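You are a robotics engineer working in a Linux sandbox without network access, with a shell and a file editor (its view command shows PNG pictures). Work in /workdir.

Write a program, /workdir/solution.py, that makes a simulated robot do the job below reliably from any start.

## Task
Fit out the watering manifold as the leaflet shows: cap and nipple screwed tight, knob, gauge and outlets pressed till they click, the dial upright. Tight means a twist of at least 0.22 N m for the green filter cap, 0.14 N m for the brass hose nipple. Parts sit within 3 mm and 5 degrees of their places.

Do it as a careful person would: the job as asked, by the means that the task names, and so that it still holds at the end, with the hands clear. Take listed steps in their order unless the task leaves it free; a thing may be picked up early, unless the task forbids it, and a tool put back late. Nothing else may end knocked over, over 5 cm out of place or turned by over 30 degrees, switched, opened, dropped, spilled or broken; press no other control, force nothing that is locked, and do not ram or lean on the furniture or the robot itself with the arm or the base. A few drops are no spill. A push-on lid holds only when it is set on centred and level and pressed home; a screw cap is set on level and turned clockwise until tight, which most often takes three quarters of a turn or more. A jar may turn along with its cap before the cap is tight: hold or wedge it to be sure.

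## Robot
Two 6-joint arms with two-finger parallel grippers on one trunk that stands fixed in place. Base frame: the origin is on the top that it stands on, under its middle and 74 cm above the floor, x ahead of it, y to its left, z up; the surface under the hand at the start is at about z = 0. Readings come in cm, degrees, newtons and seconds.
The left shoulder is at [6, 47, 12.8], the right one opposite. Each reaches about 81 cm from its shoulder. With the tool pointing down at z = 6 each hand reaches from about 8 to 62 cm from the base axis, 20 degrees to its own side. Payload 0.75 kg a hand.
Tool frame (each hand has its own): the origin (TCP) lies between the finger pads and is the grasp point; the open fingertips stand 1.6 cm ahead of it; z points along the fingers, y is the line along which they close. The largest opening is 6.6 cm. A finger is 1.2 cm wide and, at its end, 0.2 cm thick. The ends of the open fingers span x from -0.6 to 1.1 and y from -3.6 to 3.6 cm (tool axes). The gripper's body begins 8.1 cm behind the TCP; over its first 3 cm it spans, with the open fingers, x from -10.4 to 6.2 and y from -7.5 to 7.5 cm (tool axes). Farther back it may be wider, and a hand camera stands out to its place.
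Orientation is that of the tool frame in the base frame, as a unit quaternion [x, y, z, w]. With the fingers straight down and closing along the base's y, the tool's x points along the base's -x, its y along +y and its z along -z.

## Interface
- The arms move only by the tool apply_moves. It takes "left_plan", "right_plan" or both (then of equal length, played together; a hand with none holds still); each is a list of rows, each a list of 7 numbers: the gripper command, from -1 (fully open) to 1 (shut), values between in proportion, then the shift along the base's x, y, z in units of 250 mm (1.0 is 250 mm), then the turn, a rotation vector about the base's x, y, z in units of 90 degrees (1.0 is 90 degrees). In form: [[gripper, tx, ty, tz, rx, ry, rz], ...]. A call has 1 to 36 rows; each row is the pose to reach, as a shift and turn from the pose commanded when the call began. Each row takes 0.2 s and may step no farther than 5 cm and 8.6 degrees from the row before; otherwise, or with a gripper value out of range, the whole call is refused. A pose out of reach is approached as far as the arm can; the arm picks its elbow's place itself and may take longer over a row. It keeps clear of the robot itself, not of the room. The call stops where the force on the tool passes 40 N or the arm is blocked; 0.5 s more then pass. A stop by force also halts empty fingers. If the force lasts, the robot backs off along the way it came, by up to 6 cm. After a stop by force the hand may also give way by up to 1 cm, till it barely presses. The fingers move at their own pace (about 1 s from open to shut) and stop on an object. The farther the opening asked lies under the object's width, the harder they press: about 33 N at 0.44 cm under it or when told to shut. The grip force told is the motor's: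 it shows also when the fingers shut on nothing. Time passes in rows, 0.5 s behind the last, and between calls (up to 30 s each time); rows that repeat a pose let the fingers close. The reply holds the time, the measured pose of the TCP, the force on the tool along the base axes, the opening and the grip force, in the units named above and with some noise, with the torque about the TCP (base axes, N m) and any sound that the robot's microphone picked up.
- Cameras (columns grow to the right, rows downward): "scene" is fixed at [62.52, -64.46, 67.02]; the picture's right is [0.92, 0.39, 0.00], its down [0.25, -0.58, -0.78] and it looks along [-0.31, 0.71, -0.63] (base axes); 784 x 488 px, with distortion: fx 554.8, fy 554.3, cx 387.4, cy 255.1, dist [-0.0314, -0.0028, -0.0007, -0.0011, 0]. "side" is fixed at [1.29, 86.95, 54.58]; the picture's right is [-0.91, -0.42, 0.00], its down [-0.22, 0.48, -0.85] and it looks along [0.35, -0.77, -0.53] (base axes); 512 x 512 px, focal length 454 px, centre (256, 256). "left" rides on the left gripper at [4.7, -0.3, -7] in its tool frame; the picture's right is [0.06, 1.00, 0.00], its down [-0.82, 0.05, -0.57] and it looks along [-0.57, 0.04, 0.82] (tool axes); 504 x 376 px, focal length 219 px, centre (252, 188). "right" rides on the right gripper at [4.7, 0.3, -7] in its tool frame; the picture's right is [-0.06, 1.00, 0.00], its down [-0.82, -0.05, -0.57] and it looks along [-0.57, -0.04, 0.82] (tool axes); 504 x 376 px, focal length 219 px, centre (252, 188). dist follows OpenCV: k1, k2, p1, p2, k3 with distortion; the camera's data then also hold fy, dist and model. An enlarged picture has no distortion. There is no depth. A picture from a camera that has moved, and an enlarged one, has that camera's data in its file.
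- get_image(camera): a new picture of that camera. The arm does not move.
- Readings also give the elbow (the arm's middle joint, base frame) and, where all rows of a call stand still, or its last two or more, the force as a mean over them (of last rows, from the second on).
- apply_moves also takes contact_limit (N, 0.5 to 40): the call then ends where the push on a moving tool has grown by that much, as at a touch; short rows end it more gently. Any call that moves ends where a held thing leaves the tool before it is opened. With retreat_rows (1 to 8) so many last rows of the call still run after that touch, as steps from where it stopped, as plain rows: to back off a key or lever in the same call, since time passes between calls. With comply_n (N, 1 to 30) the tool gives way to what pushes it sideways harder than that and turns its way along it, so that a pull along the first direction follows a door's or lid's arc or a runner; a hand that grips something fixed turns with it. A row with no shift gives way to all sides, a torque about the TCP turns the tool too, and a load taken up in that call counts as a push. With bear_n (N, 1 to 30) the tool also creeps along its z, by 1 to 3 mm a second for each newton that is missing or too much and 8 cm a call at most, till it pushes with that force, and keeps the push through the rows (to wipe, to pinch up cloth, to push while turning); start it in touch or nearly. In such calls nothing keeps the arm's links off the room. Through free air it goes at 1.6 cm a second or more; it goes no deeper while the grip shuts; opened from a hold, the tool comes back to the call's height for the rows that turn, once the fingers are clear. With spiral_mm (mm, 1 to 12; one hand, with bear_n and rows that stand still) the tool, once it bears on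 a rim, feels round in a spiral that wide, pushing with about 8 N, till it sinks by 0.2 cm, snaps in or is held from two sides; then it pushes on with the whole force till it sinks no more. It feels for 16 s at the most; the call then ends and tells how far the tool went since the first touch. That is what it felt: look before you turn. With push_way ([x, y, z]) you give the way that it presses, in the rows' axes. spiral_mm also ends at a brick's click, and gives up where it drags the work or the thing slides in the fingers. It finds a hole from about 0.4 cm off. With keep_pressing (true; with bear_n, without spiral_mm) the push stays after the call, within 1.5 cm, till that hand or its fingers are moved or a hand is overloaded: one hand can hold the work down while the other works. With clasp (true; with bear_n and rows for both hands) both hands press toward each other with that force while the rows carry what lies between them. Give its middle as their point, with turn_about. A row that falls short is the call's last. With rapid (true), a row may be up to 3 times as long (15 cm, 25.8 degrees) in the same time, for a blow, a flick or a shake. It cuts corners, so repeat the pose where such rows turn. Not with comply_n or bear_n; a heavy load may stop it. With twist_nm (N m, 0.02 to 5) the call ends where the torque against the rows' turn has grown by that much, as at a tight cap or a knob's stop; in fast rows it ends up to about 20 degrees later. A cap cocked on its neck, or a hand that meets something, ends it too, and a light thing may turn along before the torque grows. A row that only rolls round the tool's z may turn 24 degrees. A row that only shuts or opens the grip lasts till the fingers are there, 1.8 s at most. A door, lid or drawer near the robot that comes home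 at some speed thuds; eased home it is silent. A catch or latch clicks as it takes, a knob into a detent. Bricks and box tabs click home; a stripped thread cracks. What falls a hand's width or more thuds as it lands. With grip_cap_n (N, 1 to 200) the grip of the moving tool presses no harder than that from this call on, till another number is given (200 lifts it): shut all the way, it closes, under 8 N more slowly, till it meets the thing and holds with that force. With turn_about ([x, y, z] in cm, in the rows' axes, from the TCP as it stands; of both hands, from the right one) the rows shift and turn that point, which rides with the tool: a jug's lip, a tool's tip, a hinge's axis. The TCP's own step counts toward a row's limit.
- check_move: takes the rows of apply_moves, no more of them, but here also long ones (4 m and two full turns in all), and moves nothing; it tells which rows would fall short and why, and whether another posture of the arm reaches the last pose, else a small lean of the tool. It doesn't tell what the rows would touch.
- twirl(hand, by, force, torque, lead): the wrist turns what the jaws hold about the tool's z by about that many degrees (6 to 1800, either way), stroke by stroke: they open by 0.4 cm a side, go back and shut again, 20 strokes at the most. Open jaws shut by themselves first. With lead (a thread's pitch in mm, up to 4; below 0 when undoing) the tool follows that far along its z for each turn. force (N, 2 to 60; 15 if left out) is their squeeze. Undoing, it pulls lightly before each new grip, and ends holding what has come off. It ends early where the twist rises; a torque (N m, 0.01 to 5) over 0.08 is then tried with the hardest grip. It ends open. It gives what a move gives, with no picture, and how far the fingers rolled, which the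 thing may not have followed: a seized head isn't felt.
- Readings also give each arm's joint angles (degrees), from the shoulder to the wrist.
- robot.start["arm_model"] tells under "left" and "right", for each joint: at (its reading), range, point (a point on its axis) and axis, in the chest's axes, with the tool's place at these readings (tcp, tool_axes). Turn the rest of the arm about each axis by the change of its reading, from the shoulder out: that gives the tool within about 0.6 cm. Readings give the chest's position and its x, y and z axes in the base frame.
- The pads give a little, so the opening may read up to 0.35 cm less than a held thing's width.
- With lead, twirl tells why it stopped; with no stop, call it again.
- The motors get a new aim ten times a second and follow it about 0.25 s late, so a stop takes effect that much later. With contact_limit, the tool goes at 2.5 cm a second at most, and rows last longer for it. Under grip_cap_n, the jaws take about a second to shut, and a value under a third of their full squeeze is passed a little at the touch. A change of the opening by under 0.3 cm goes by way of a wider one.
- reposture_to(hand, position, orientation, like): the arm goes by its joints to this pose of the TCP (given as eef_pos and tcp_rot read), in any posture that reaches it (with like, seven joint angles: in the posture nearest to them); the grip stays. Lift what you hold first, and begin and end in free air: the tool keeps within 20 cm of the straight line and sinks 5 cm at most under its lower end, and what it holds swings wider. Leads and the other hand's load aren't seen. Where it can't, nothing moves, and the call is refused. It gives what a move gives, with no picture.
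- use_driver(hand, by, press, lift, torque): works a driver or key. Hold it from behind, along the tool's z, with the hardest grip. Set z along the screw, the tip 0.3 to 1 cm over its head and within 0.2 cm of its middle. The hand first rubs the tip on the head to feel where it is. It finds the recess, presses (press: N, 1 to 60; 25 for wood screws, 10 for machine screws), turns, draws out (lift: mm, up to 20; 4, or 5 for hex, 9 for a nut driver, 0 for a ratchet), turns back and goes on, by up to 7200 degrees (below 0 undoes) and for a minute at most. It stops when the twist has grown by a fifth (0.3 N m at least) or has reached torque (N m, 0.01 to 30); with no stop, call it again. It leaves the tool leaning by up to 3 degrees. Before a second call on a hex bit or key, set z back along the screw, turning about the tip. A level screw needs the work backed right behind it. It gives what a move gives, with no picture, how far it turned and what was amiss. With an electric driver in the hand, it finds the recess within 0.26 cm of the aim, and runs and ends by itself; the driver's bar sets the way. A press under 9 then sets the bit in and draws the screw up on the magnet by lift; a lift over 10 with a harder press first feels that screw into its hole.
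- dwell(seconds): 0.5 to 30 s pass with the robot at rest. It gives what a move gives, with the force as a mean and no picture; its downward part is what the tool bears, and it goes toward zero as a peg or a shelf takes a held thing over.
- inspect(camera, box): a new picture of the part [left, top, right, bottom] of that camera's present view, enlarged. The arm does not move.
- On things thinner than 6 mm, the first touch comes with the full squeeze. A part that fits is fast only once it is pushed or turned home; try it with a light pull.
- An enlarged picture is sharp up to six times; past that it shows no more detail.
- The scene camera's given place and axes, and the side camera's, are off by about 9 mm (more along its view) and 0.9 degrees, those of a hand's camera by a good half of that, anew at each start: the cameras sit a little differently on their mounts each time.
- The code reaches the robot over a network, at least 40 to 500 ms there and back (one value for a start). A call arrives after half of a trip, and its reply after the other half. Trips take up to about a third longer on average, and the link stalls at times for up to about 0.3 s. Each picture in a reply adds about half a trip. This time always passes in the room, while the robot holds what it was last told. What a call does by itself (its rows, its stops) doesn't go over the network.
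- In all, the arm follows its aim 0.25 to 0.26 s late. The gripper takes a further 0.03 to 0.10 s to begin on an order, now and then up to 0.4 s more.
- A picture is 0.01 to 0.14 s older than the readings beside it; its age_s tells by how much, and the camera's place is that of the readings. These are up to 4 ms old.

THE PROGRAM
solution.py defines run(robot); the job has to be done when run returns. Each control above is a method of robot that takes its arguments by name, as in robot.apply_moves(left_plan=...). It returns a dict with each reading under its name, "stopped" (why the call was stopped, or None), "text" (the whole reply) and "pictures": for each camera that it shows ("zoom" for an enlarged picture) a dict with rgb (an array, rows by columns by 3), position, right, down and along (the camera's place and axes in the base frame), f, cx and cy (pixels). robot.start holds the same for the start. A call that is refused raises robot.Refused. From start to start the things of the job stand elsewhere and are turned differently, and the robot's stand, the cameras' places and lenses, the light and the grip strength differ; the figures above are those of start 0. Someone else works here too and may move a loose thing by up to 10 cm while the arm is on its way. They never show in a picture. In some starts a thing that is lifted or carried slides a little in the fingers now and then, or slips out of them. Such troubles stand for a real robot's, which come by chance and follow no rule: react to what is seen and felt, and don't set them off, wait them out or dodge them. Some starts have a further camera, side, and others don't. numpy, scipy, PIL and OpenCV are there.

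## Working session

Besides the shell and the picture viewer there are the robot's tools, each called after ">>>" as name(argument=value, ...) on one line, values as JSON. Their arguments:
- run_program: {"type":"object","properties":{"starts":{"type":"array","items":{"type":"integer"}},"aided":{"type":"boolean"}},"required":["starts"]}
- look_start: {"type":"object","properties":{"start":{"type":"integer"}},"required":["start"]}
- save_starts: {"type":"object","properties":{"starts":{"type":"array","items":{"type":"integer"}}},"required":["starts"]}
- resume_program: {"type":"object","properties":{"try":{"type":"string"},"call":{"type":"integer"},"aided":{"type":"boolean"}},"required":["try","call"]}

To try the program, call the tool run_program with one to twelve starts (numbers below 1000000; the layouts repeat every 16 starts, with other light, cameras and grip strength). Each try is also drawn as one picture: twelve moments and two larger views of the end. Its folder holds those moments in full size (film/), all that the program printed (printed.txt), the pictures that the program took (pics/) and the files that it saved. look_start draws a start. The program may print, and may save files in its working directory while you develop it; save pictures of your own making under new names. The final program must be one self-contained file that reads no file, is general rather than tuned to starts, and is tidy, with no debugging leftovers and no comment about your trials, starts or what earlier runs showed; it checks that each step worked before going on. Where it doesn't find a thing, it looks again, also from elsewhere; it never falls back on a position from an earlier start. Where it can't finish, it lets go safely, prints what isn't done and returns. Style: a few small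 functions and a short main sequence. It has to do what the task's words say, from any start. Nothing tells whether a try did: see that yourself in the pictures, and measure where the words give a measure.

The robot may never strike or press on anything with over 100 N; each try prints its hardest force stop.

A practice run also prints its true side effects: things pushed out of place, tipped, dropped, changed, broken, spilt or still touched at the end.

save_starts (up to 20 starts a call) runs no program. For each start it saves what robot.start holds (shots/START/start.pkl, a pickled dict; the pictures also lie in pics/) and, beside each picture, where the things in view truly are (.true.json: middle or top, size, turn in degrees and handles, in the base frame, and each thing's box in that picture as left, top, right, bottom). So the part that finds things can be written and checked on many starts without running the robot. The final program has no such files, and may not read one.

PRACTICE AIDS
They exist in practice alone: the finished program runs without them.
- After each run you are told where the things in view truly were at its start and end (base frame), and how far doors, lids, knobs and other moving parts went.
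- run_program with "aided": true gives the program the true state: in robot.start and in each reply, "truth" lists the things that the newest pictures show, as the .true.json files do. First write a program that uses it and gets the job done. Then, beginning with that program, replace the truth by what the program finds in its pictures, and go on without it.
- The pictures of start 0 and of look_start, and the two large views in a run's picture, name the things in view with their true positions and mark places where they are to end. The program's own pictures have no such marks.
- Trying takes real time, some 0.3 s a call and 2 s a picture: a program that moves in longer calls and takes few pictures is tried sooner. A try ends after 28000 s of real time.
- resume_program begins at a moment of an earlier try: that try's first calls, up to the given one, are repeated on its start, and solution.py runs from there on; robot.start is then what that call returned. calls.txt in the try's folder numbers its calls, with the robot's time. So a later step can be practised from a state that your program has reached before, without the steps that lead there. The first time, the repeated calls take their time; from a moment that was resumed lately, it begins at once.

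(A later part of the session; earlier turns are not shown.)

>>> run_program(starts=[0,1,2])

```text
start 0: the program ran to its end; ended at 30 s after 34 calls; force stops 0; side effects: none; picture: runs/005_start0/film.png
truly, at the start (base frame, cm): yellow filter screen middle [55.2, 41.6, 2.9], turned 117.0 degrees; orange seal ring middle [46.7, 6.3, 0.3], turned -47.0 degrees; green filter cap middle [49.6, 22.1, 2.0], turned -143.0 degrees; brass hose nipple middle [45.3, 30.2, 2.1], turned -180.0 degrees; black tap knob middle [25.1, 47.2, 1.7], turned -12.0 degrees; pressure gauge middle [22.3, 39.6, 2.0], turned 48.0 degrees; white blanking plug middle [24.5, 6.8, 1.5], turned 36.0 degrees; white blanking plug middle [49.8, -1.1, 1.5], turned -78.0 degrees; red dripper middle [33.2, 15.0, 2.9], turned -123.0 degrees; red dripper middle [29.1, -34.9, 2.1], turned -47.0 degrees; red dripper middle [17.1, -5.9, 2.1], turned -129.0 degrees; blue mister middle [37.2, -25.4, 4.2], turned -92.0 degrees; blue mister middle [42.6, -20.0, 4.2], turned -92.0 degrees; blue mister middle [42.4, -25.6, 4.2], turned -92.0 degrees; outlet block middle [34.7, -22.5, 0.9], turned -92.0 degrees; fitting block middle [41.5, 39.5, 0.9], turned -90.0 degrees
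truly, at the end (base frame, cm): yellow filter screen middle [55.2, 41.6, 2.9], turned 117.0 degrees; orange seal ring middle [46.7, 6.3, 0.3], turned -47.0 degrees; green filter cap middle [49.6, 22.1, 2.0], turned -143.0 degrees; brass hose nipple middle [45.3, 30.2, 2.1], turned -180.0 degrees; black tap knob middle [25.1, 47.2, 1.7], turned -12.0 degrees; pressure gauge middle [22.3, 39.6, 2.0], turned 48.0 degrees; white blanking plug middle [24.5, 6.8, 1.5], turned 36.0 degrees; white blanking plug middle [49.8, -1.1, 1.5], turned -78.0 degrees; red dripper middle [33.2, 15.0, 2.9], turned -123.0 degrees; red dripper middle [29.1, -34.9, 2.1], turned -47.0 degrees; red dripper middle [17.1, -5.9, 2.1], turned -129.0 degrees; blue mister middle [37.2, -25.4, 4.2], turned -92.0 degrees; blue mister middle [42.6, -20.0, 4.2], turned -92.0 degrees; blue mister middle [42.4, -25.6, 4.2], turned -92.0 degrees; outlet block middle [34.7, -22.5, 0.9], turned -92.0 degrees; eye nut middle [26.5, -41.5, 1.8], turned 0.0 degrees
1797877167.7024033
53.663816690444946

start 1: the program ran to its end; ended at 35 s after 34 calls; force stops 0; side effects: none; picture: runs/005_start1/film.png
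truly, at the start (base frame, cm): yellow filter screen middle [18.5, 14.7, 2.9], turned -159.0 degrees; orange seal ring middle [49.7, 12.4, 0.3], turned 99.0 degrees; green filter cap middle [32.3, 19.3, 2.8], turned -173.0 degrees; brass hose nipple middle [23.9, 34.1, 2.1], turned 64.0 degrees; black tap knob middle [50.6, 5.2, 1.7], turned -145.0 degrees; pressure gauge middle [55.6, 30.6, 2.0], turned -37.0 degrees; white blanking plug middle [20.8, -10.0, 1.5], turned -124.0 degrees; white blanking plug middle [45.4, 6.4, 1.5], turned 133.0 degrees; red dripper middle [36.0, -8.4, 2.9], turned -32.0 degrees; red dripper middle [26.3, -18.3, 2.1], turned 23.0 degrees; red dripper middle [23.3, -5.4, 2.1], turned -4.0 degrees; blue mister middle [40.5, -32.0, 4.2], turned -89.0 degrees; blue mister middle [45.6, -26.3, 4.2], turned -89.0 degrees; blue mister middle [45.7, -31.9, 4.2], turned -89.0 degrees; outlet block middle [37.9, -29.2, 0.9], turned -89.0 degrees; eye nut middle [26.5, -46.5, 1.8], turned 0.0 degrees
truly, at the end (base frame, cm): yellow filter screen middle [18.5, 14.7, 2.9], turned -159.0 degrees; orange seal ring middle [49.7, 12.4, 0.3], turned 99.0 degrees; green filter cap middle [32.3, 19.3, 2.8], turned -173.0 degrees; brass hose nipple middle [23.9, 34.1, 2.1], turned 64.0 degrees; black tap knob middle [50.6, 5.2, 1.7], turned -145.0 degrees; pressure gauge middle [55.6, 30.6, 2.0], turned -37.0 degrees; white blanking plug middle [20.8, -10.0, 1.5], turned -124.0 degrees; white blanking plug middle [45.4, 6.4, 1.5], turned 133.0 degrees; red dripper middle [36.0, -8.4, 2.9], turned -32.0 degrees; red dripper middle [26.3, -18.3, 2.1], turned 23.0 degrees; red dripper middle [23.3, -5.4, 2.1], turned -4.0 degrees; blue mister middle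 [40.5, -32.0, 4.2], turned -89.0 degrees; blue mister middle [45.6, -26.3, 4.2], turned -89.0 degrees; blue mister middle [45.7, -31.9, 4.2], turned -89.0 degrees; outlet block middle [37.9, -29.2, 0.9], turned -89.0 degrees; manifold leaflet middle [64.4, 4.0, 13.3], turned -90.0 degrees
1797877166.7519047
58.15551424026489

start 2: the program ran to its end; ended at 36 s after 34 calls; force stops 0; side effects: none; picture: runs/005_start2/film.png
truly, at the start (base frame, cm): yellow filter screen middle [46.7, 23.5, 2.9], turned -52.0 degrees; orange seal ring middle [31.3, 54.3, 0.3], turned 131.0 degrees; green filter cap middle [21.2, 18.5, 2.0], turned 9.0 degrees; brass hose nipple middle [40.8, 30.4, 2.3], turned -29.0 degrees; black tap knob middle [58.8, 43.9, 1.7], turned -81.0 degrees; pressure gauge middle [44.9, 13.7, 2.0], turned 19.0 degrees; white blanking plug middle [24.6, -7.2, 1.5], turned 123.0 degrees; white blanking plug middle [22.4, -1.2, 1.5], turned -33.0 degrees; red dripper middle [47.5, -1.2, 2.1], turned 32.0 degrees; red dripper middle [14.2, -5.2, 2.1], turned 145.0 degrees; red dripper middle [24.0, -13.0, 2.1], turned -163.0 degrees; blue mister middle [41.0, -25.8, 4.2], turned -88.0 degrees; blue mister middle [46.0, -20.1, 4.2], turned -88.0 degrees; blue mister middle [46.2, -25.7, 4.2], turned -88.0 degrees; outlet block middle [38.3, -23.1, 0.9], turned -88.0 degrees; fitting block middle [39.2, 38.0, 0.9], turned -89.0 degrees
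truly, at the end (base frame, cm): yellow filter screen middle [46.7, 23.5, 2.9], turned -52.0 degrees; orange seal ring middle [31.3, 54.3, 0.3], turned 131.0 degrees; green filter cap middle [21.2, 18.5, 2.0], turned 9.0 degrees; brass hose nipple middle [40.8, 30.4, 2.3], turned -29.0 degrees; black tap knob middle [58.8, 43.9, 1.7], turned -81.0 degrees; pressure gauge middle [44.9, 13.7, 2.0], turned 19.0 degrees; white blanking plug middle [24.6, -7.2, 1.5], turned 123.0 degrees; white blanking plug middle [22.4, -1.2, 1.5], turned -33.0 degrees; red dripper middle [47.5, -1.2, 2.1], turned 32.0 degrees; red dripper middle [14.2, -5.2, 2.1], turned 145.0 degrees; red dripper middle [24.0, -13.0, 2.1], turned -163.0 degrees; blue mister middle [41.0, -25.8, 4.2], turned -88.0 degrees; blue mister middle [46.0, -20.1, 4.2], turned -88.0 degrees; blue mister middle [46.2, -25.7, 4.2], turned -88.0 degrees; outlet block middle [38.3, -23.1, 0.9], turned -88.0 degrees; manifold leaflet middle [63.0, 11.5, 13.3], turned -90.0 degrees
1797877166.496863
58.890475273132324
```

```bash
cd /workdir; for d in $(ls -d runs/* | tail -3); do cat $d/printed.txt; ls $d; done
```

```text
1797877167.7024033
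53.663816690444946
calls.txt
film
film.png
log.pkl
pics
printed.txt
solution.py
1797877166.7519047
58.15551424026489
calls.txt
film
film.png
log.pkl
pics
printed.txt
solution.py
1797877166.496863
58.890475273132324
calls.txt
film
film.png
log.pkl
pics
printed.txt
solution.py
```

```bash
cd /workdir; cat > dev/mont.py <<'EOF'
import cv2,numpy as np,glob,sys
def mont(ims,cols=3,scale=1,labels=None):
    h=max(i.shape[0] for i in ims);w=max(i.shape[1] for i in ims)
    out=np.zeros((h*((len(ims)+cols-1)//cols),w*cols,3),np.uint8)
    for k,i in enumerate(ims):
        y,x=h*(k//cols),w*(k%cols)
        out[y:y+i.shape[0],x:x+i.shape[1]]=i
        if labels: cv2.putText(out,labels[k],(x+4,y+14),0,0.45,(0,255,255),1,cv2.LINE_AA)
    return cv2.resize(out,None,fx=scale,fy=scale,interpolation=cv2.INTER_AREA if scale<1 else cv2.INTER_CUBIC)
if __name__=='__main__':
    cols=int(sys.argv[1]);scale=float(sys.argv[2]);fs=sys.argv[3:]
    cv2.imwrite('/workdir/tmp/a.png',mont([cv2.imread(f) for f in fs],cols,scale,[f.split('/')[-1][:-4] for f in fs]))
EOF
python3 dev/mont.py 4 1 runs/005_start0/pics/*zoom.png
```

```text
(no output)
```

View /workdir/tmp/a.png

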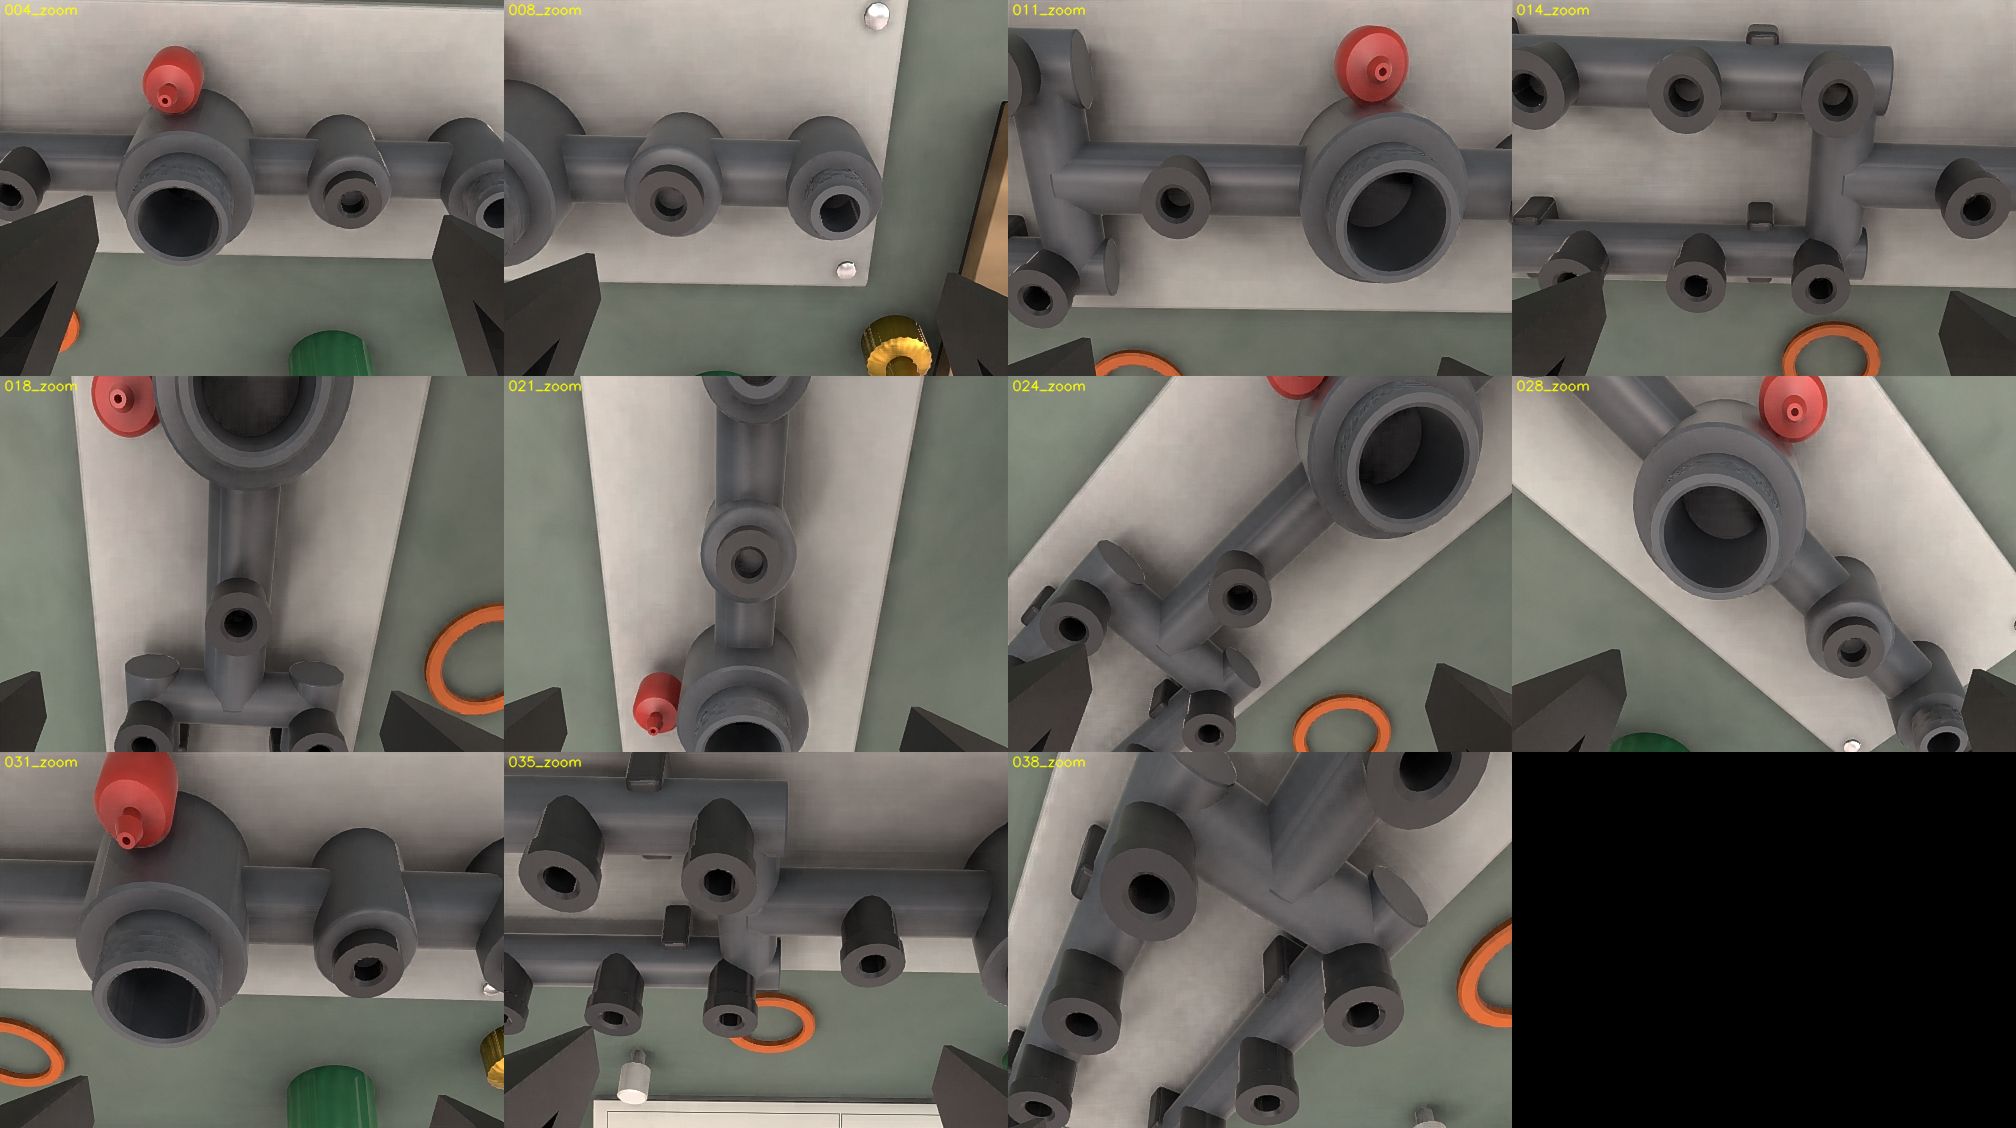

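```bash
cd /workdir; cat > dev/vis0.py <<'EOF'
import numpy as np, cv2, json, pickle, glob
from scipy.spatial.transform import Rotation as Rot
def unit(v):
    v=np.asarray(v,float); return v/np.linalg.norm(v,axis=-1,keepdims=True)
def turn(v): return Rot.from_rotvec(v).as_matrix()
def pose(R=np.eye(3),p=(0,0,0)):
    T=np.eye(4);T[:3,:3]=R;T[:3,3]=p;return T
def put(T,P): return np.asarray(P,float)@T[:3,:3].T+T[:3,3]
inv=np.linalg.inv
class Pic:
    def __init__(s,d):
        s.rgb=d['rgb'];s.f=d['f'];s.c=np.array([d['cx'],d['cy']])
        u,_,vt=np.linalg.svd(np.array([d['right'],d['down'],d['along']]).T)
        s.T=pose(u@vt,d['position'])
        s.tone=cv2.GaussianBlur(np.log(s.rgb.astype(np.float32)+20),(0,0),0.7)
    def px(s,P): return P[...,:2]/np.maximum(P[...,2:],0.5)*s.f+s.c
    def ray(s,uv): 
        uv=(np.asarray(uv,float)-s.c)/s.f
        return np.concatenate([uv,np.ones(uv.shape[:-1]+(1,))],-1)
def load(f):
    d=json.load(open(f[:-4]+'.json'));d['rgb']=cv2.imread(f)[...,::-1].copy();p=Pic(d);p.name=f;return p
class Shape:
    """lathes: (profile [(r,z)...] counter-clockwise, origin, axis); lines: (a,b)"""
    def __init__(s,lathes,lines=(),step=0.2,counts=None):
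        seg=[];P=[];T=[];N=[];s.counts=[] 
        def count(n):
            n=counts[len(s.counts)] if counts else n
            s.counts.append(n);return n
        for prof,o,a in lathes:
            prof=np.array(prof,float);o=np.array(o,float);a=unit(a)
            u=unit(np.cross(a,[0.3,0.5,0.1]));v=np.cross(a,u)
            d=np.diff(prof,axis=0);n=unit(d[:,::-1]*[1,-1])
            for i in range(len(d)): seg.append([*o,*a,*u,*v,*prof[i],*prof[i+1],*n[i]])
            for i,(r,z) in enumerate(prof):
                if r<1e-6: continue
                m=unit(n[max(i-1,0)]+n[min(i,len(n)-1)])
                th=np.linspace(0,2*np.pi,count(max(16,int(2*np.pi*r/step))),endpoint=False)[:,None]
                e=np.cos(th)*u+np.sin(th)*v
                P.append(o+z*a+r*e);T.append(np.cross(a,e));N.append(m[0]*e+m[1]*a)
        for a,b in lines:
            a=np.array(a,float);b=np.array(b,float);k=count(max(2,int(np.linalg.norm(b-a)/step/2)))
            P.append(a+(b-a)*((np.arange(k)+.5)/k)[:,None]);T.append(np.tile(unit(b-a),(k,1)));N.append(np.tile([0,0,1.],(k,1)))
        s.seg=np.array(seg);s.P,s.T,s.N=map(np.vstack,(P,T,N))
        li=[];lt=[]
        for i,g in enumerate(s.seg):
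            if g[16]>0.2:
                k=count(max(1,int(np.hypot(g[14]-g[12],g[15]-g[13])/step)));li+=[i]*k;lt+=list((np.arange(k)+.5)/k)
        s.li=np.array(li*2);s.lt=np.array(lt*2);s.ls=np.repeat([1,-1],len(li))
    def hits(s,eye,D):
        g=s.seg;e=eye-g[:,:3]
        ez=(e*g[:,3:6]).sum(1);dz=D@g[:,3:6].T
        r0,z0,r1,z1,nr,nz=g[:,12:].T
        ee=(e*e).sum(1)-ez**2;ed=D@e.T-dz*ez;dd=(D*D).sum(1)[:,None]-dz**2
        k=nr*r0+nz*(z0-ez);m=-nz*dz
        A=nr**2*dd-m*m;B=nr**2*ed-k*m;C=nr**2*ee-k*k
        flat=np.abs(nr)<1e-3
        with np.errstate(all='ignore'):
            root=np.sqrt(np.where(flat,0,B*B-A*C));best=np.full(len(D),np.inf)
            for sg in (1,-1):
                t=(-B+sg*root)/A
                r=np.sqrt(ee+2*t*ed+t*t*dd);z=ez+t*dz
                w=((r-r0)*(r1-r0)+(z-z0)*(z1-z0))/((r1-r0)**2+(z1-z0)**2)
                ok=(t>0)&(w>=0)&(w<=1)&(np.abs(nr*(r-r0)+nz*(z-z0))<5e-3)
                best=np.minimum(best,np.where(ok,t,np.inf).min(1))
        return best
    def edges(s,eye):
        g=s.seg[s.li];e=eye-g[:,:3];a,u,v=g[:,3:6],g[:,6:9],g[:,9:12]
        r0,z0,r1,z1,nr,nz=g[:,12:].T
        x,y,z=(e*u).sum(1),(e*v).sum(1),(e*a).sum(1)
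        c=(nr*r0+nz*(z0-z))/(nr*np.hypot(x,y)+1e-9)
        th=(np.arctan2(y,x)+s.ls*np.arccos(np.clip(c,-1,1)))[:,None]
        w=np.cos(th)*u+np.sin(th)*v
        P=g[:,:3]+(z0+s.lt*(z1-z0))[:,None]*a+(r0+s.lt*(r1-r0))[:,None]*w
        T=(z1-z0)[:,None]*a+(r1-r0)[:,None]*w;N=nr[:,None]*w+nz[:,None]*a
        return np.vstack([s.P,P]),np.vstack([s.T,unit(T)]),np.vstack([s.N,N]),np.r_[np.ones(len(s.P),bool),np.abs(c)<1]
    def visible(s,pic,M,mask=None):
        eye=inv(M)[:3,3];P,T,N,ok=s.edges(eye)
        Q=put(M,P);uv=pic.px(Q);h,w=pic.rgb.shape[:2]
        ok&=(Q[:,2]>1)&(uv[:,0]>3)&(uv[:,0]<w-4)&(uv[:,1]>3)&(uv[:,1]<h-4)
        i=np.nonzero(ok)[0]
        if mask is not None: i=i[~mask[uv[i,1].astype(int),uv[i,0].astype(int)]]
        i=i[s.hits(eye,P[i]+0.015*N[i]-eye)>1]
        n=unit(pic.px(put(M,P[i]+0.01*T[i]))-uv[i]+1e-12)[:,::-1]*[1,-1]
        return i,P[i],uv[i],n
def sample(img,uv):
    return cv2.remap(img,uv[...,0].astype(np.float32),uv[...,1].astype(np.float32),cv2.INTER_LINEAR,borderMode=cv2.BORDER_REPLICATE)
def search(pic,uv,n,reach):
    k=np.arange(-np.ceil(reach)-2,np.ceil(reach)+2.1,1.0)
    t=n[:,::-1]*[1,-1]
    prof=sum(sample(pic.tone,uv[:,None]+k[:,None]*n[:,None]+j*t[:,None]) for j in (-1.5,0,1.5))/3
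    g=np.linalg.norm(prof[:,2:]-prof[:,:-2],axis=2)/2;k=k[1:-1]
    a,b,c=g[:,:-2],g[:,1:-1],g[:,2:]
    peak=(b>a)&(b>=c)&(b>0.02)
    off=k[1:-1]+np.where(peak,0.5*(a-c)/np.minimum(a-2*b+c,-1e-9),0)
    sc=np.where(peak,np.minimum(b,0.15)*np.exp(-0.5*(off/reach*1.5)**2),0)
    j=sc.argmax(1);r=np.arange(len(j))
    return off[r,j],np.where(peak[r,j],np.minimum(b[r,j],0.15)/0.15,0)
def fit(pic,shape,M,reaches=(8,5,3,2,1.5),mask=None,sig=(0.2,0.2,0.2,3,3,3)):
    M0=M.copy()
    for reach in reaches:
        i,P,uv,n=shape.visible(pic,M,mask)
        off,w=search(pic,uv,n,reach);goal=uv+off[:,None]*n
        for _ in range(4):
            Q=put(M,P);res=((goal-pic.px(Q))*n).sum(1)
            g=np.c_[n,-(n*Q[:,:2]).sum(1)/Q[:,2]]*(pic.f/Q[:,2:])
            J=np.c_[np.cross(Q-M[:3,3],g),g]
            ww=w/(1+(res/(reach/3))**2)**2/(reach/3)**2
            pr=np.r_[Rot.from_matrix(M0[:3,:3]@M[:3,:3].T).as_rotvec(),M0[:3,3]-M[:3,3]];L=np.diag(1/np.array(sig)**2)
            d=np.linalg.solve(J.T@(J*ww[:,None])+L,J.T@(ww*res)+L@pr)
            M=pose(turn(d[:3])@M[:3,:3],M[:3,3]+d[3:])
    return M,float(((np.abs(res)<0.8)&(w>0)).mean())
def coarse(pic,shape,M,reach,rolls=(0,),scales=(1,),mask=None,stride=2):
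    i,P,uv,n=shape.visible(pic,M,mask);k=max(1,len(i)//400);uv=uv[::k];n=n[::k]
    t=cv2.GaussianBlur(pic.tone,(0,0),stride*0.6)
    gx=cv2.Sobel(t,-1,1,0)/8;gy=cv2.Sobel(t,-1,0,1)/8
    maps=[]
    for a in np.arange(8)*np.pi/8:
        al=np.linalg.norm(gx*np.cos(a)+gy*np.sin(a),axis=2);ac=np.linalg.norm(-gx*np.sin(a)+gy*np.cos(a),axis=2)
        maps.append(np.pad(np.clip(al-ac,0,0.06),reach+200))
    b=np.round(np.arctan2(n[:,1],n[:,0])/(np.pi/8)).astype(int)%8;c=uv.mean(0);best=(-1,)
    for ro in rolls:
        for sc in scales:
            R=turn([0,0,np.radians(ro)])[:2,:2];q=np.round((uv-c)@R.T*sc+c).astype(int)+200
            S=sum(maps[bb][y:y+2*reach+1:stride,x:x+2*reach+1:stride] for (x,y),bb in zip(q,b))
            y,x=np.unravel_index(S.argmax(),S.shape)
            if S.max()>best[0]: best=(S.max(),ro,sc,np.array([x,y])*stride-reach)
    _,ro,sc,d=best
    uv=pic.px(put(M,P));R=turn([0,0,np.radians(ro)])[:2,:2];goal=(uv-c)@R.T*sc+c+d
    M0=M
    for _ in range(5):
        Q=put(M,P);res=(goal-pic.px(Q)).T.ravel();Js=[]
        for nn in np.eye(2):
            g=np.c_[np.tile(nn,(len(Q),1)),-(Q[:,:2]@nn)/Q[:,2]]*(pic.f/Q[:,2:]);Js.append(np.c_[np.cross(Q,g),g])
        J=np.vstack(Js)/np.sqrt(len(Q));res/=np.sqrt(len(Q));D=M0@inv(M);L=np.diag(1/np.array([.03,.03,.03,.5,.5,.5])**2)
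        d=np.linalg.solve(J.T@J+L,J.T@res+L@np.r_[Rot.from_matrix(D[:3,:3]).as_rotvec(),D[:3,3]]);M=pose(turn(d[:3]),d[3:])@M
    return M
def draw(pic,items,z=2):
    im=cv2.resize(pic.rgb[...,::-1],None,fx=z,fy=z,interpolation=cv2.INTER_CUBIC)
    for shape,M in items:
        for u in shape.visible(pic,M)[2]: cv2.circle(im,tuple(np.round(((u+.5)*z-.5)*16).astype(int)),12,(0,255,255),-1,cv2.LINE_AA,4)
    return im
EOF
cat > dev/man.py <<'EOF'
from vis0 import *
PAR=dict(px=6,py0=-20,py1=20,yn=17.6,yk=12.5,yf=6.8,yg=0.7,yo=-4.0,pitch=4.3,row=3.2,zp=3.0,rp=1.05,rp2=1.05,
 rs=0.95,zs=5.3,rh=0.42,rc=0.55,rg=0.95,zg=5.3,rf=2.3,zf=5,rfn=1.7,zfn=6.6,rfb=1.35,rk=1.4,zk=4.6,zks=5.4,rks=0.95,rn=1.4,zn=4.6,rnn=1.0,znn=5.6,rnb=0.6,ye0=-18.3,ye1=-2.5,yc=-3.6,sx=5,sy=19)
def manifold(q,counts=None,step=0.25):
    class p: pass
    p.__dict__ 
    g=type('g',(),q);Z=(0,0,1);L=[]
    def sock(r,z,z0): return [(r,z0),(r,z),(g.rc,z),(g.rh,z-(g.rc-g.rh)),(g.rh,z-1.2),(0,z-1.2)]
    for x in (-g.row,g.row):
        for k in range(4): L.append((sock(g.rs,g.zs,g.zp),(x,g.yo-k*g.pitch,0),Z))
        L.append(([(0,g.ye0),(g.rp2,g.ye0),(g.rp2,g.ye1),(0,g.ye1)],(x,0,g.zp),(0,1,0)))
    L.append((sock(g.rg,g.zg,g.zp),(0,g.yg,0),Z))
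    L.append(([(g.rk,0.8),(g.rk,g.zk),(0,g.zk)],(0,g.yk,0),Z))
    L.append(([(g.rks,g.zk)]+sock(g.rks,g.zks,g.zp)[1:-2],(0,g.yk,0),Z))
    L.append(([(g.rf,0.8),(g.rf,g.zf),(g.rfn,g.zf),(g.rfn,g.zfn),(g.rfb,g.zfn),(g.rfb,2),(0,2)],(0,g.yf,0),Z))
    L.append(([(g.rn,0.8),(g.rn,g.zn),(g.rnn,g.zn),(g.rnn,g.znn),(g.rnb,g.znn),(g.rnb,2),(0,2)],(0,g.yn,0),Z))
    L.append(([(g.rp,g.yc),(g.rp,g.yn)],(0,0,g.zp),(0,1,0)))
    L.append(([(g.rp,-g.row),(g.rp,g.row)],(0,g.yc,g.zp),(1,0,0)))
    c=[(-g.px,g.py0,.8),(g.px,g.py0,.8),(g.px,g.py1,.8),(-g.px,g.py1,.8)]
    return Shape(L,[(c[i],c[(i+1)%4]) for i in range(4)],step,counts)
EOF
cd dev; python3 -c "
from man import *
from mont import mont
import time
S=manifold(PAR)
ims=[]
for f in ['000_left','003_left','010_left','013_left']:
    p=load(f'../runs/005_start0/pics/{f}.png')
    M=inv(p.T)@pose(p=(37,8,0))
    t=time.time()
    M=coarse(p,S,M,50,rolls=(-6,-3,0,3,6),scales=(.95,1,1.05));print(time.time()-t)
    M,q=fit(p,S,M);print(q,(p.T@M).round(3),time.time()-t)
    ims.append(draw(p,[(S,M)]))
cv2.imwrite('../tmp/a.png',mont(ims,2))
"
```

```text
0.3996620178222656
0.5411614550095725 [[ 9.9600e-01 -4.0000e-02  7.7000e-02  3.7739e+01]
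 [ 3.9000e-02  9.9900e-01  1.1000e-02  8.2850e+00]
 [-7.7000e-02 -8.0000e-03  9.9700e-01 -9.5100e-01]
 [ 0.0000e+00  0.0000e+00  0.0000e+00  1.0000e+00]] 0.6385266780853271
0.4226553440093994
0.33360858794384807 [[ 9.9800e-01 -3.7000e-02  5.6000e-02  3.7755e+01]
 [ 3.6000e-02  9.9900e-01  2.7000e-02  8.3120e+00]
 [-5.7000e-02 -2.5000e-02  9.9800e-01 -5.7000e-01]
 [ 0.0000e+00  0.0000e+00  0.0000e+00  1.0000e+00]] 0.5879921913146973
0.3575735092163086
0.40967498110355255 [[ 9.9900e-01 -3.5000e-02  1.6000e-02  3.7598e+01]
 [ 3.5000e-02  9.9900e-01  1.5000e-02  8.2570e+00]
 [-1.7000e-02 -1.4000e-02  1.0000e+00 -5.8500e-01]
 [ 0.0000e+00  0.0000e+00  0.0000e+00  1.0000e+00]] 0.5296003818511963
0.3697514533996582
0.31862745098039214 [[ 9.9900e-01 -4.0000e-02 -2.9000e-02  3.7672e+01]
 [ 4.0000e-02  9.9900e-01  1.5000e-02  8.5740e+00]
 [ 2.9000e-02 -1.6000e-02  9.9900e-01 -6.5600e-01]
 [ 0.0000e+00  0.0000e+00  0.0000e+00  1.0000e+00]] 0.5533874034881592
```

View /workdir/tmp/a.png

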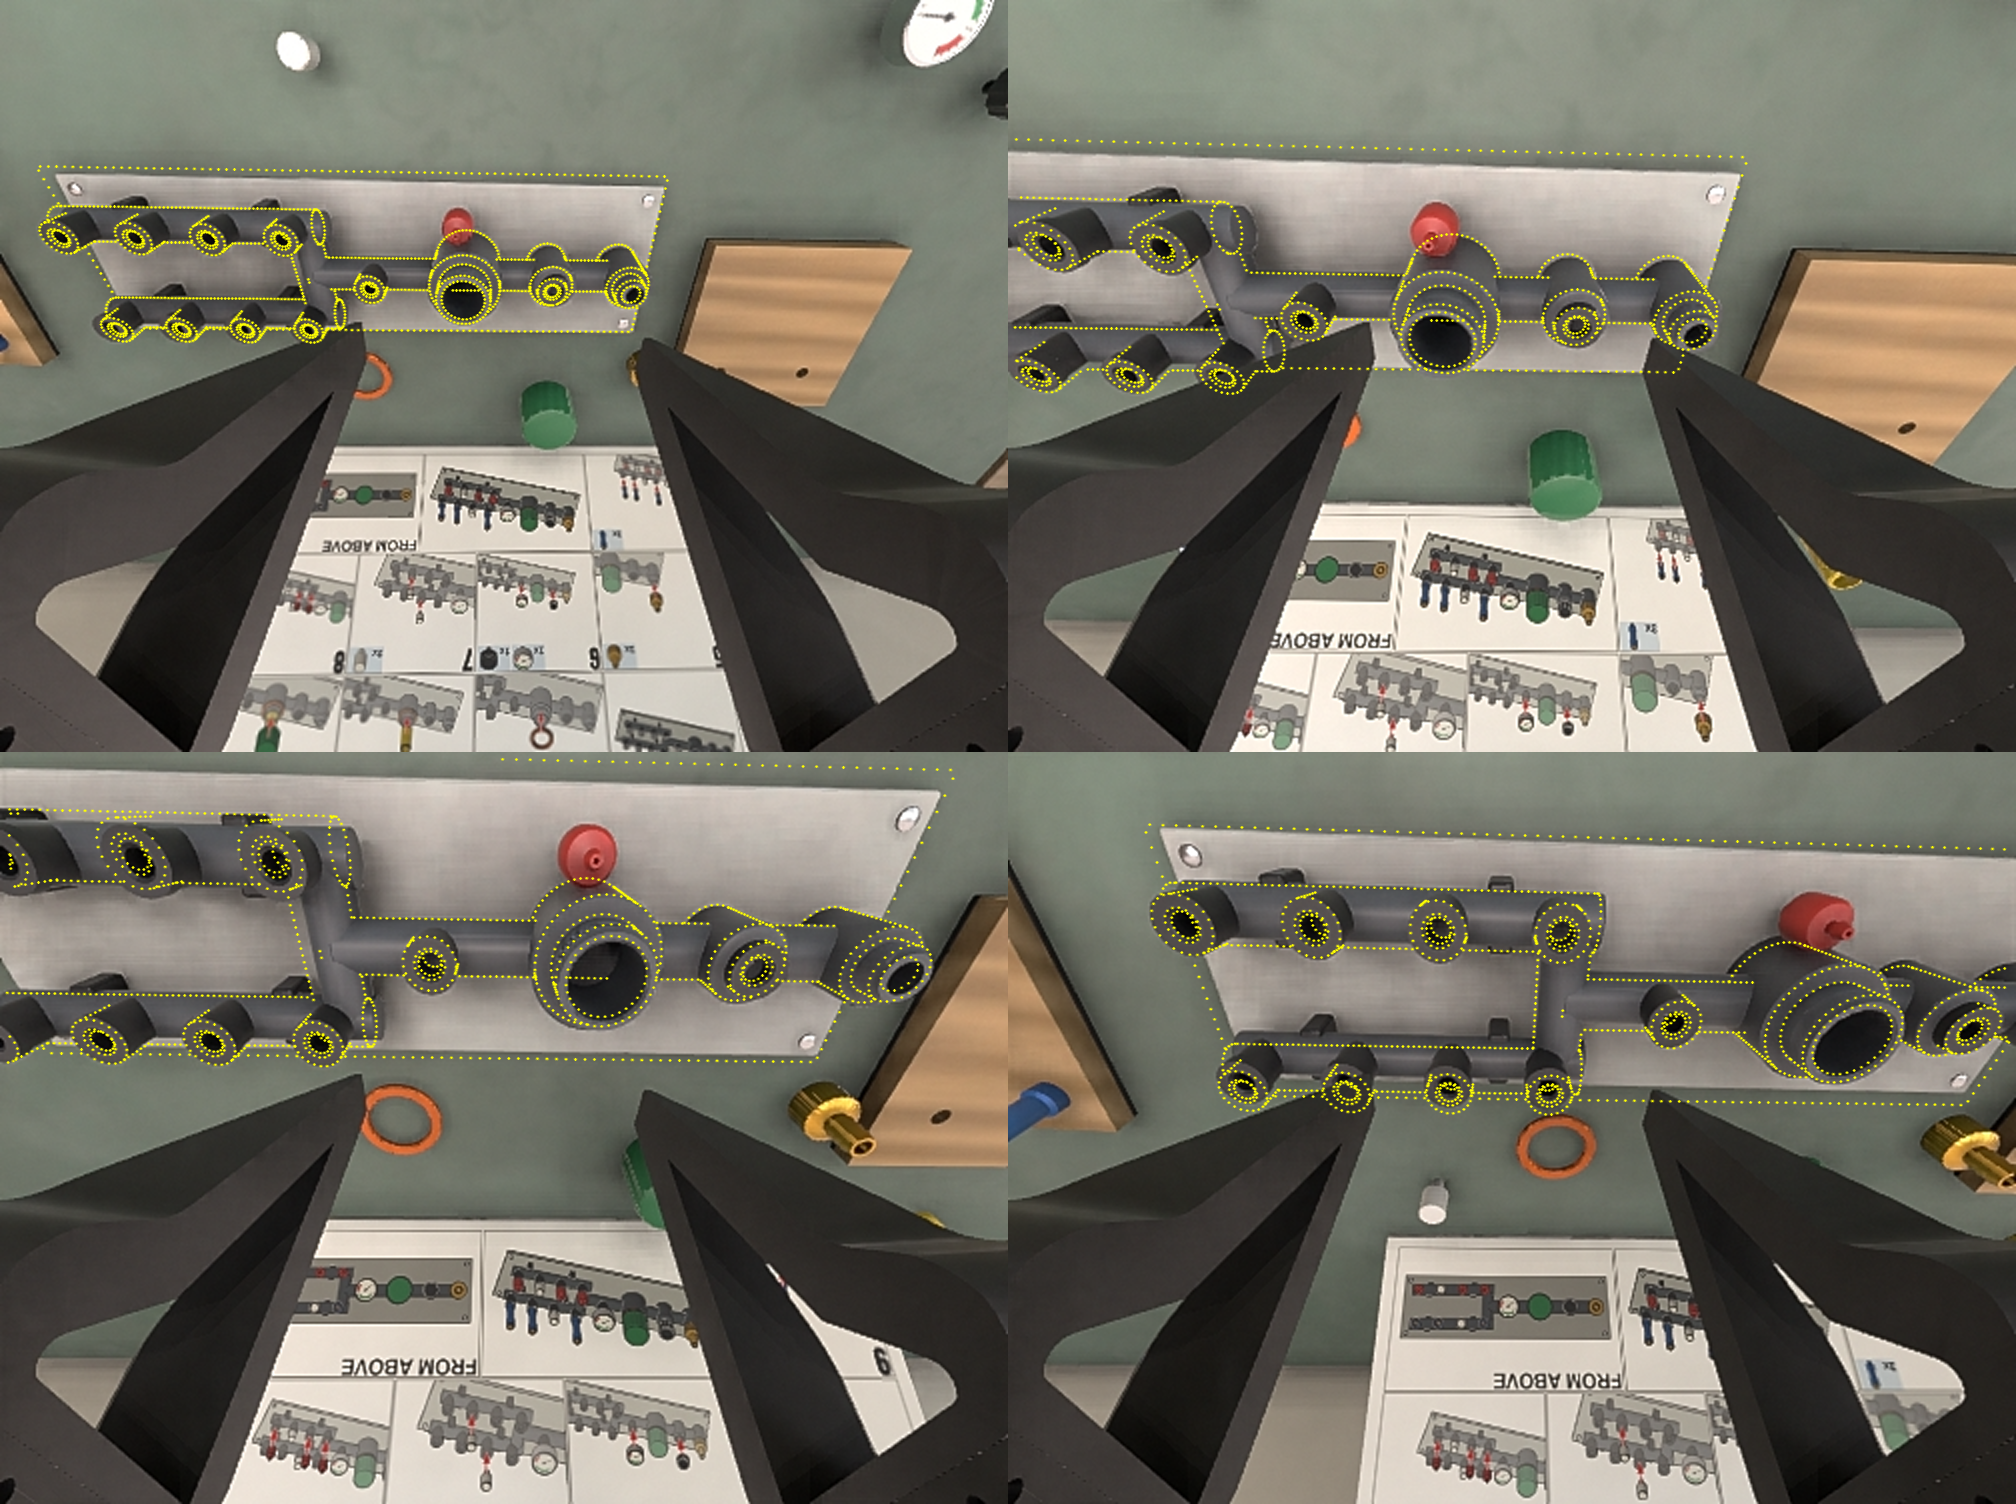

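```bash
cd /workdir/dev; cat > ba.py <<'EOF'
from vis0 import *
def bundle(make,par,free,views,reaches,prior=0.3,masks=None,verbose=True,posesig=None):
    """views: list of [pic,M]"""
    par=dict(par);p0=dict(par)
    for reach in reaches:
        S=make(par);Sd=[make({**par,k:par[k]+1e-3},S.counts) for k in free]
        H=np.zeros((len(free),)*2);b=np.zeros(len(free));keep=[];tot=[]
        for vi,(pic,M) in enumerate(views):
            rr=reach*(pic.f/219)**0.6
            i,P,uv,n=S.visible(pic,M,masks[vi] if masks else None);eye=inv(M)[:3,3]
            if len(i)<10: keep.append(None);continue
            off,w=search(pic,uv,n,rr)
            Q=put(M,P);g=np.c_[n,-(n*Q[:,:2]).sum(1)/Q[:,2]]*(pic.f/Q[:,2:])
            J=np.c_[np.cross(Q-M[:3,3],g),g]
            K=np.array([(((s.edges(eye)[0][i]-P)@M[:3,:3].T)*g).sum(1)/1e-3 if len(s.li)==len(S.li) else np.zeros(len(i)) for s in Sd]).T
            ww=w/(1+(off/(rr/2.5))**2)**2
            A=J.T@(J*ww[:,None])+np.diag([30,30,30,.1,.1,.1]);B=J.T@(K*ww[:,None]);a=J.T@(ww*off)
            Ai=inv(A);H+=K.T@(K*ww[:,None])-B.T@Ai@B;b+=K.T@(ww*off)-B.T@Ai@a;keep.append((Ai,B,a));tot.append(((abs(off)<0.6)&(w>0)).mean())
        H+=np.eye(len(free))/prior**2;b+=np.array([p0[k]-par[k] for k in free])/prior**2
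        d=np.linalg.solve(H,b)
        for k,x in zip(free,d): par[k]+=x
        for v,kp in zip(views,keep):
            if kp is None: continue
            e=kp[0]@(kp[2]-kp[1]@d);M=v[1];v[1]=pose(turn(e[:3])@M[:3,:3],M[:3,3]+e[3:])
        if verbose: print(reach,round(np.mean(tot),3),round(np.abs(d).max(),3),flush=True)
    return par,np.array(tot)
EOF
cat > t1.py <<'EOF'
from man import *
from ba import *
PAR.update(px=5.5,py0=-19.7,py1=19.9)
S=manifold(PAR);views=[]
for st,c in ((0,(37.6,8.3,-.6)),(1,(36.5,0,-.6)),(2,(38,9,-.6))):
    W=pose(p=c)
    for f in sorted(glob.glob(f'../runs/005_start{st}/pics/*.png')):
        if not('left' in f or 'zoom' in f): continue
        p=load(f)
        if 'left' in f:
            M=coarse(p,S,inv(p.T)@W,60,rolls=(-6,-3,0,3,6),scales=(.95,1,1.05))
            M,q=fit(p,S,M)
            if '000' in f: W=pose(turn([0,0,Rot.from_matrix((p.T@M)[:3,:3]).as_rotvec()[2]]),(p.T@M)[:3,3])
            print(f[-22:],round(q,2),(p.T@M)[:3,3].round(2),np.degrees(Rot.from_matrix((p.T@M)[:3,:3]).as_rotvec()).round(1))
        views.append([p,M.copy()])
free=[k for k in PAR if k not in('pitch','yf','sx','sy')]
par,tot=bundle(manifold,PAR,free,views,[5,5,4,4,3,3,3,2,2,2,1.5,1.5])
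print({k:round(float(v),3) for k,v in par.items()},tot.round(2))
pickle.dump((par,[(v[0].name,v[1]) for v in views]),open('../tmp/ba1.pkl','wb'))
EOF
time python3 t1.py
```

```text
art0/pics/000_left.png 0.5 [37.81  8.36 -0.69] [-0.3  2.4  2.1]
art0/pics/003_left.png 0.43 [37.88  8.4  -0.47] [-0.8  0.6  2. ]
art0/pics/007_left.png 0.47 [38.1   8.28 -0.42] [-0.9  0.1  1.9]
art0/pics/010_left.png 0.42 [37.69  8.26 -0.63] [-0.8  0.3  1.9]
art0/pics/013_left.png 0.38 [37.3   8.59 -0.85] [-0.4  2.8  2. ]
art0/pics/017_left.png 0.42 [36.53  7.22 -0.74] [-0.4  1.4  1.6]
art0/pics/020_left.png 0.5 [36.87  7.2  -0.54] [-0.5  1.3  1.9]
art0/pics/023_left.png 0.39 [37.24  7.6  -0.57] [-0.6  1.3  1.7]
art0/pics/027_left.png 0.51 [37.38  9.04 -0.05] [-1.7  1.   1.5]
art0/pics/030_left.png 0.35 [37.94  8.28 -0.2 ] [-0.2  0.3  1.9]
art0/pics/033_left.png 0.36 [37.64  8.5  -0.48] [-0.6  0.6  2. ]
art0/pics/037_left.png 0.39 [37.03  7.04 -0.43] [-1.8  1.9  1. ]
art1/pics/000_left.png 0.35 [36.96  3.93  0.39] [2.5 0.3 1.9]
art1/pics/003_left.png 0.26 [36.21  3.42  0.16] [0.5 4.3 0.2]
art1/pics/007_left.png 0.4 [36.28  3.7  -0.16] [ 2.8 -0.6  0.2]
art1/pics/010_left.png 0.27 [36.49  3.83 -0.08] [ 0.9 -0.6 -0.1]
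art1/pics/013_left.png 0.31 [36.19  3.69  0.61] [ 1.7 -1.   1.5]
art1/pics/017_left.png 0.35 [36.62  3.93  0.23] [ 0.2 -0.7  0.7]
art1/pics/021_left.png 0.41 [36.88  4.08  0.54] [ 1.2 -1.8  0.2]
art1/pics/024_left.png 0.27 [36.34  3.93  0.31] [1.2 0.4 0.6]
art1/pics/028_left.png 0.38 [36.36  3.15  0.71] [ 0.1  0.8 -0.2]
art1/pics/031_left.png 0.3 [35.8   3.48  0.1 ] [ 1.4  1.5 -0.4]
art1/pics/035_left.png 0.33 [35.78  3.34  0.05] [-0.8  3.9  0.4]
art1/pics/038_left.png 0.34 [35.91  4.29  0.37] [1.5 1.1 0.6]
art2/pics/000_left.png 0.49 [37.06  8.95 -0.25] [ 1.7 -2.4 -3.5]
art2/pics/003_left.png 0.41 [36.42  8.54  0.12] [ 0.9 -2.1 -4.7]
art2/pics/007_left.png 0.48 [3.568e+01 9.040e+00 1.000e-02] [ 0.2 -2.1 -5.5]
art2/pics/010_left.png 0.33 [36.9   8.95 -0.23] [ 0.5 -1.6 -5.2]
art2/pics/014_left.png 0.34 [37.6   8.71 -0.11] [ 0.7 -1.8 -3.9]
art2/pics/017_left.png 0.38 [37.17  7.98 -0.65] [ 0.1 -1.2 -5.4]
art2/pics/021_left.png 0.48 [36.31  8.86 -0.3 ] [ 1.6 -2.3 -4.7]
art2/pics/024_left.png 0.31 [36.97  8.61  0.07] [ 0.8 -1.1 -5. ]
art2/pics/028_left.png 0.42 [36.44  9.07 -0.18] [ 0.1 -1.7 -4.3]
art2/pics/031_left.png 0.32 [36.1   8.5  -0.31] [ 2.7  0.4 -4.7]
art2/pics/035_left.png 0.4 [36.83  8.17  0.59] [ 1.2 -0.7 -5.3]
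art2/pics/038_left.png 0.33 [37.72  8.37 -0.2 ] [ 0.2 -2.8 -5.8]
5 0.208 0.215
5 0.256 0.099
4 0.307 0.058
4 0.335 0.063
3 0.37 0.068
3 0.398 0.061
3 0.427 0.056
2 0.454 0.041
2 0.47 0.033
2 0.482 0.022
1.5 0.491 0.013
1.5 0.497 0.011
{'px': 5.587, 'py0': -19.598, 'py1': 20.171, 'yn': 17.855, 'yk': 12.736, 'yf': 6.8, 'yg': 0.656, 'yo': -4.048, 'pitch': 4.3, 'row': 3.073, 'zp': 2.697, 'rp': 1.086, 'rp2': 0.992, 'rs': 0.997, 'zs': 5.436, 'rh': 0.409, 'rc': 0.42, 'rg': 1.016, 'zg': 5.441, 'rf': 2.444, 'zf': 5.211, 'rfn': 1.637, 'zfn': 7.09, 'rfb': 1.316, 'rk': 1.496, 'zk': 4.678, 'zks': 5.496, 'rks': 1.015, 'rn': 1.499, 'zn': 4.74, 'rnn': 0.873, 'znn': 5.985, 'rnb': 0.589, 'ye0': -18.108, 'ye1': -2.595, 'yc': -3.782, 'sx': 5.0, 'sy': 19.0} [0.71 0.62 0.55 0.68 0.6  0.68 0.6  0.7  0.46 0.65 0.56 0.67 0.62 0.51
 0.54 0.71 0.61 0.38 0.51 0.32 0.27 0.53 0.32 0.42 0.31 0.26 0.35 0.43
 0.27 0.23 0.56 0.45 0.51 0.48 0.51 0.58 0.49 0.52 0.61 0.54 0.26 0.23
 0.27 0.28 0.56 0.41 0.63 0.57 0.47 0.64 0.6  0.64 0.61 0.6  0.51 0.48
 0.24 0.57 0.61 0.44 0.53 0.74 0.68 0.4  0.35 0.47 0.38 0.48 0.3 ]
real	1m18.797s
user	1m43.551s
sys	0m5.421s
```

```bash
cd /workdir/dev; cat > t2.py <<'EOF'
from man import *
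from mont import mont
par,vs=pickle.load(open('../tmp/ba1.pkl','rb'))
S=manifold(par)
cv2.imwrite('../tmp/a.png',mont([draw(load(vs[i][0]),[(S,vs[i][1])]) for i in (4,20,22,28)],2,0.9))
EOF
python3 t2.py
```

```text
(no output)
```

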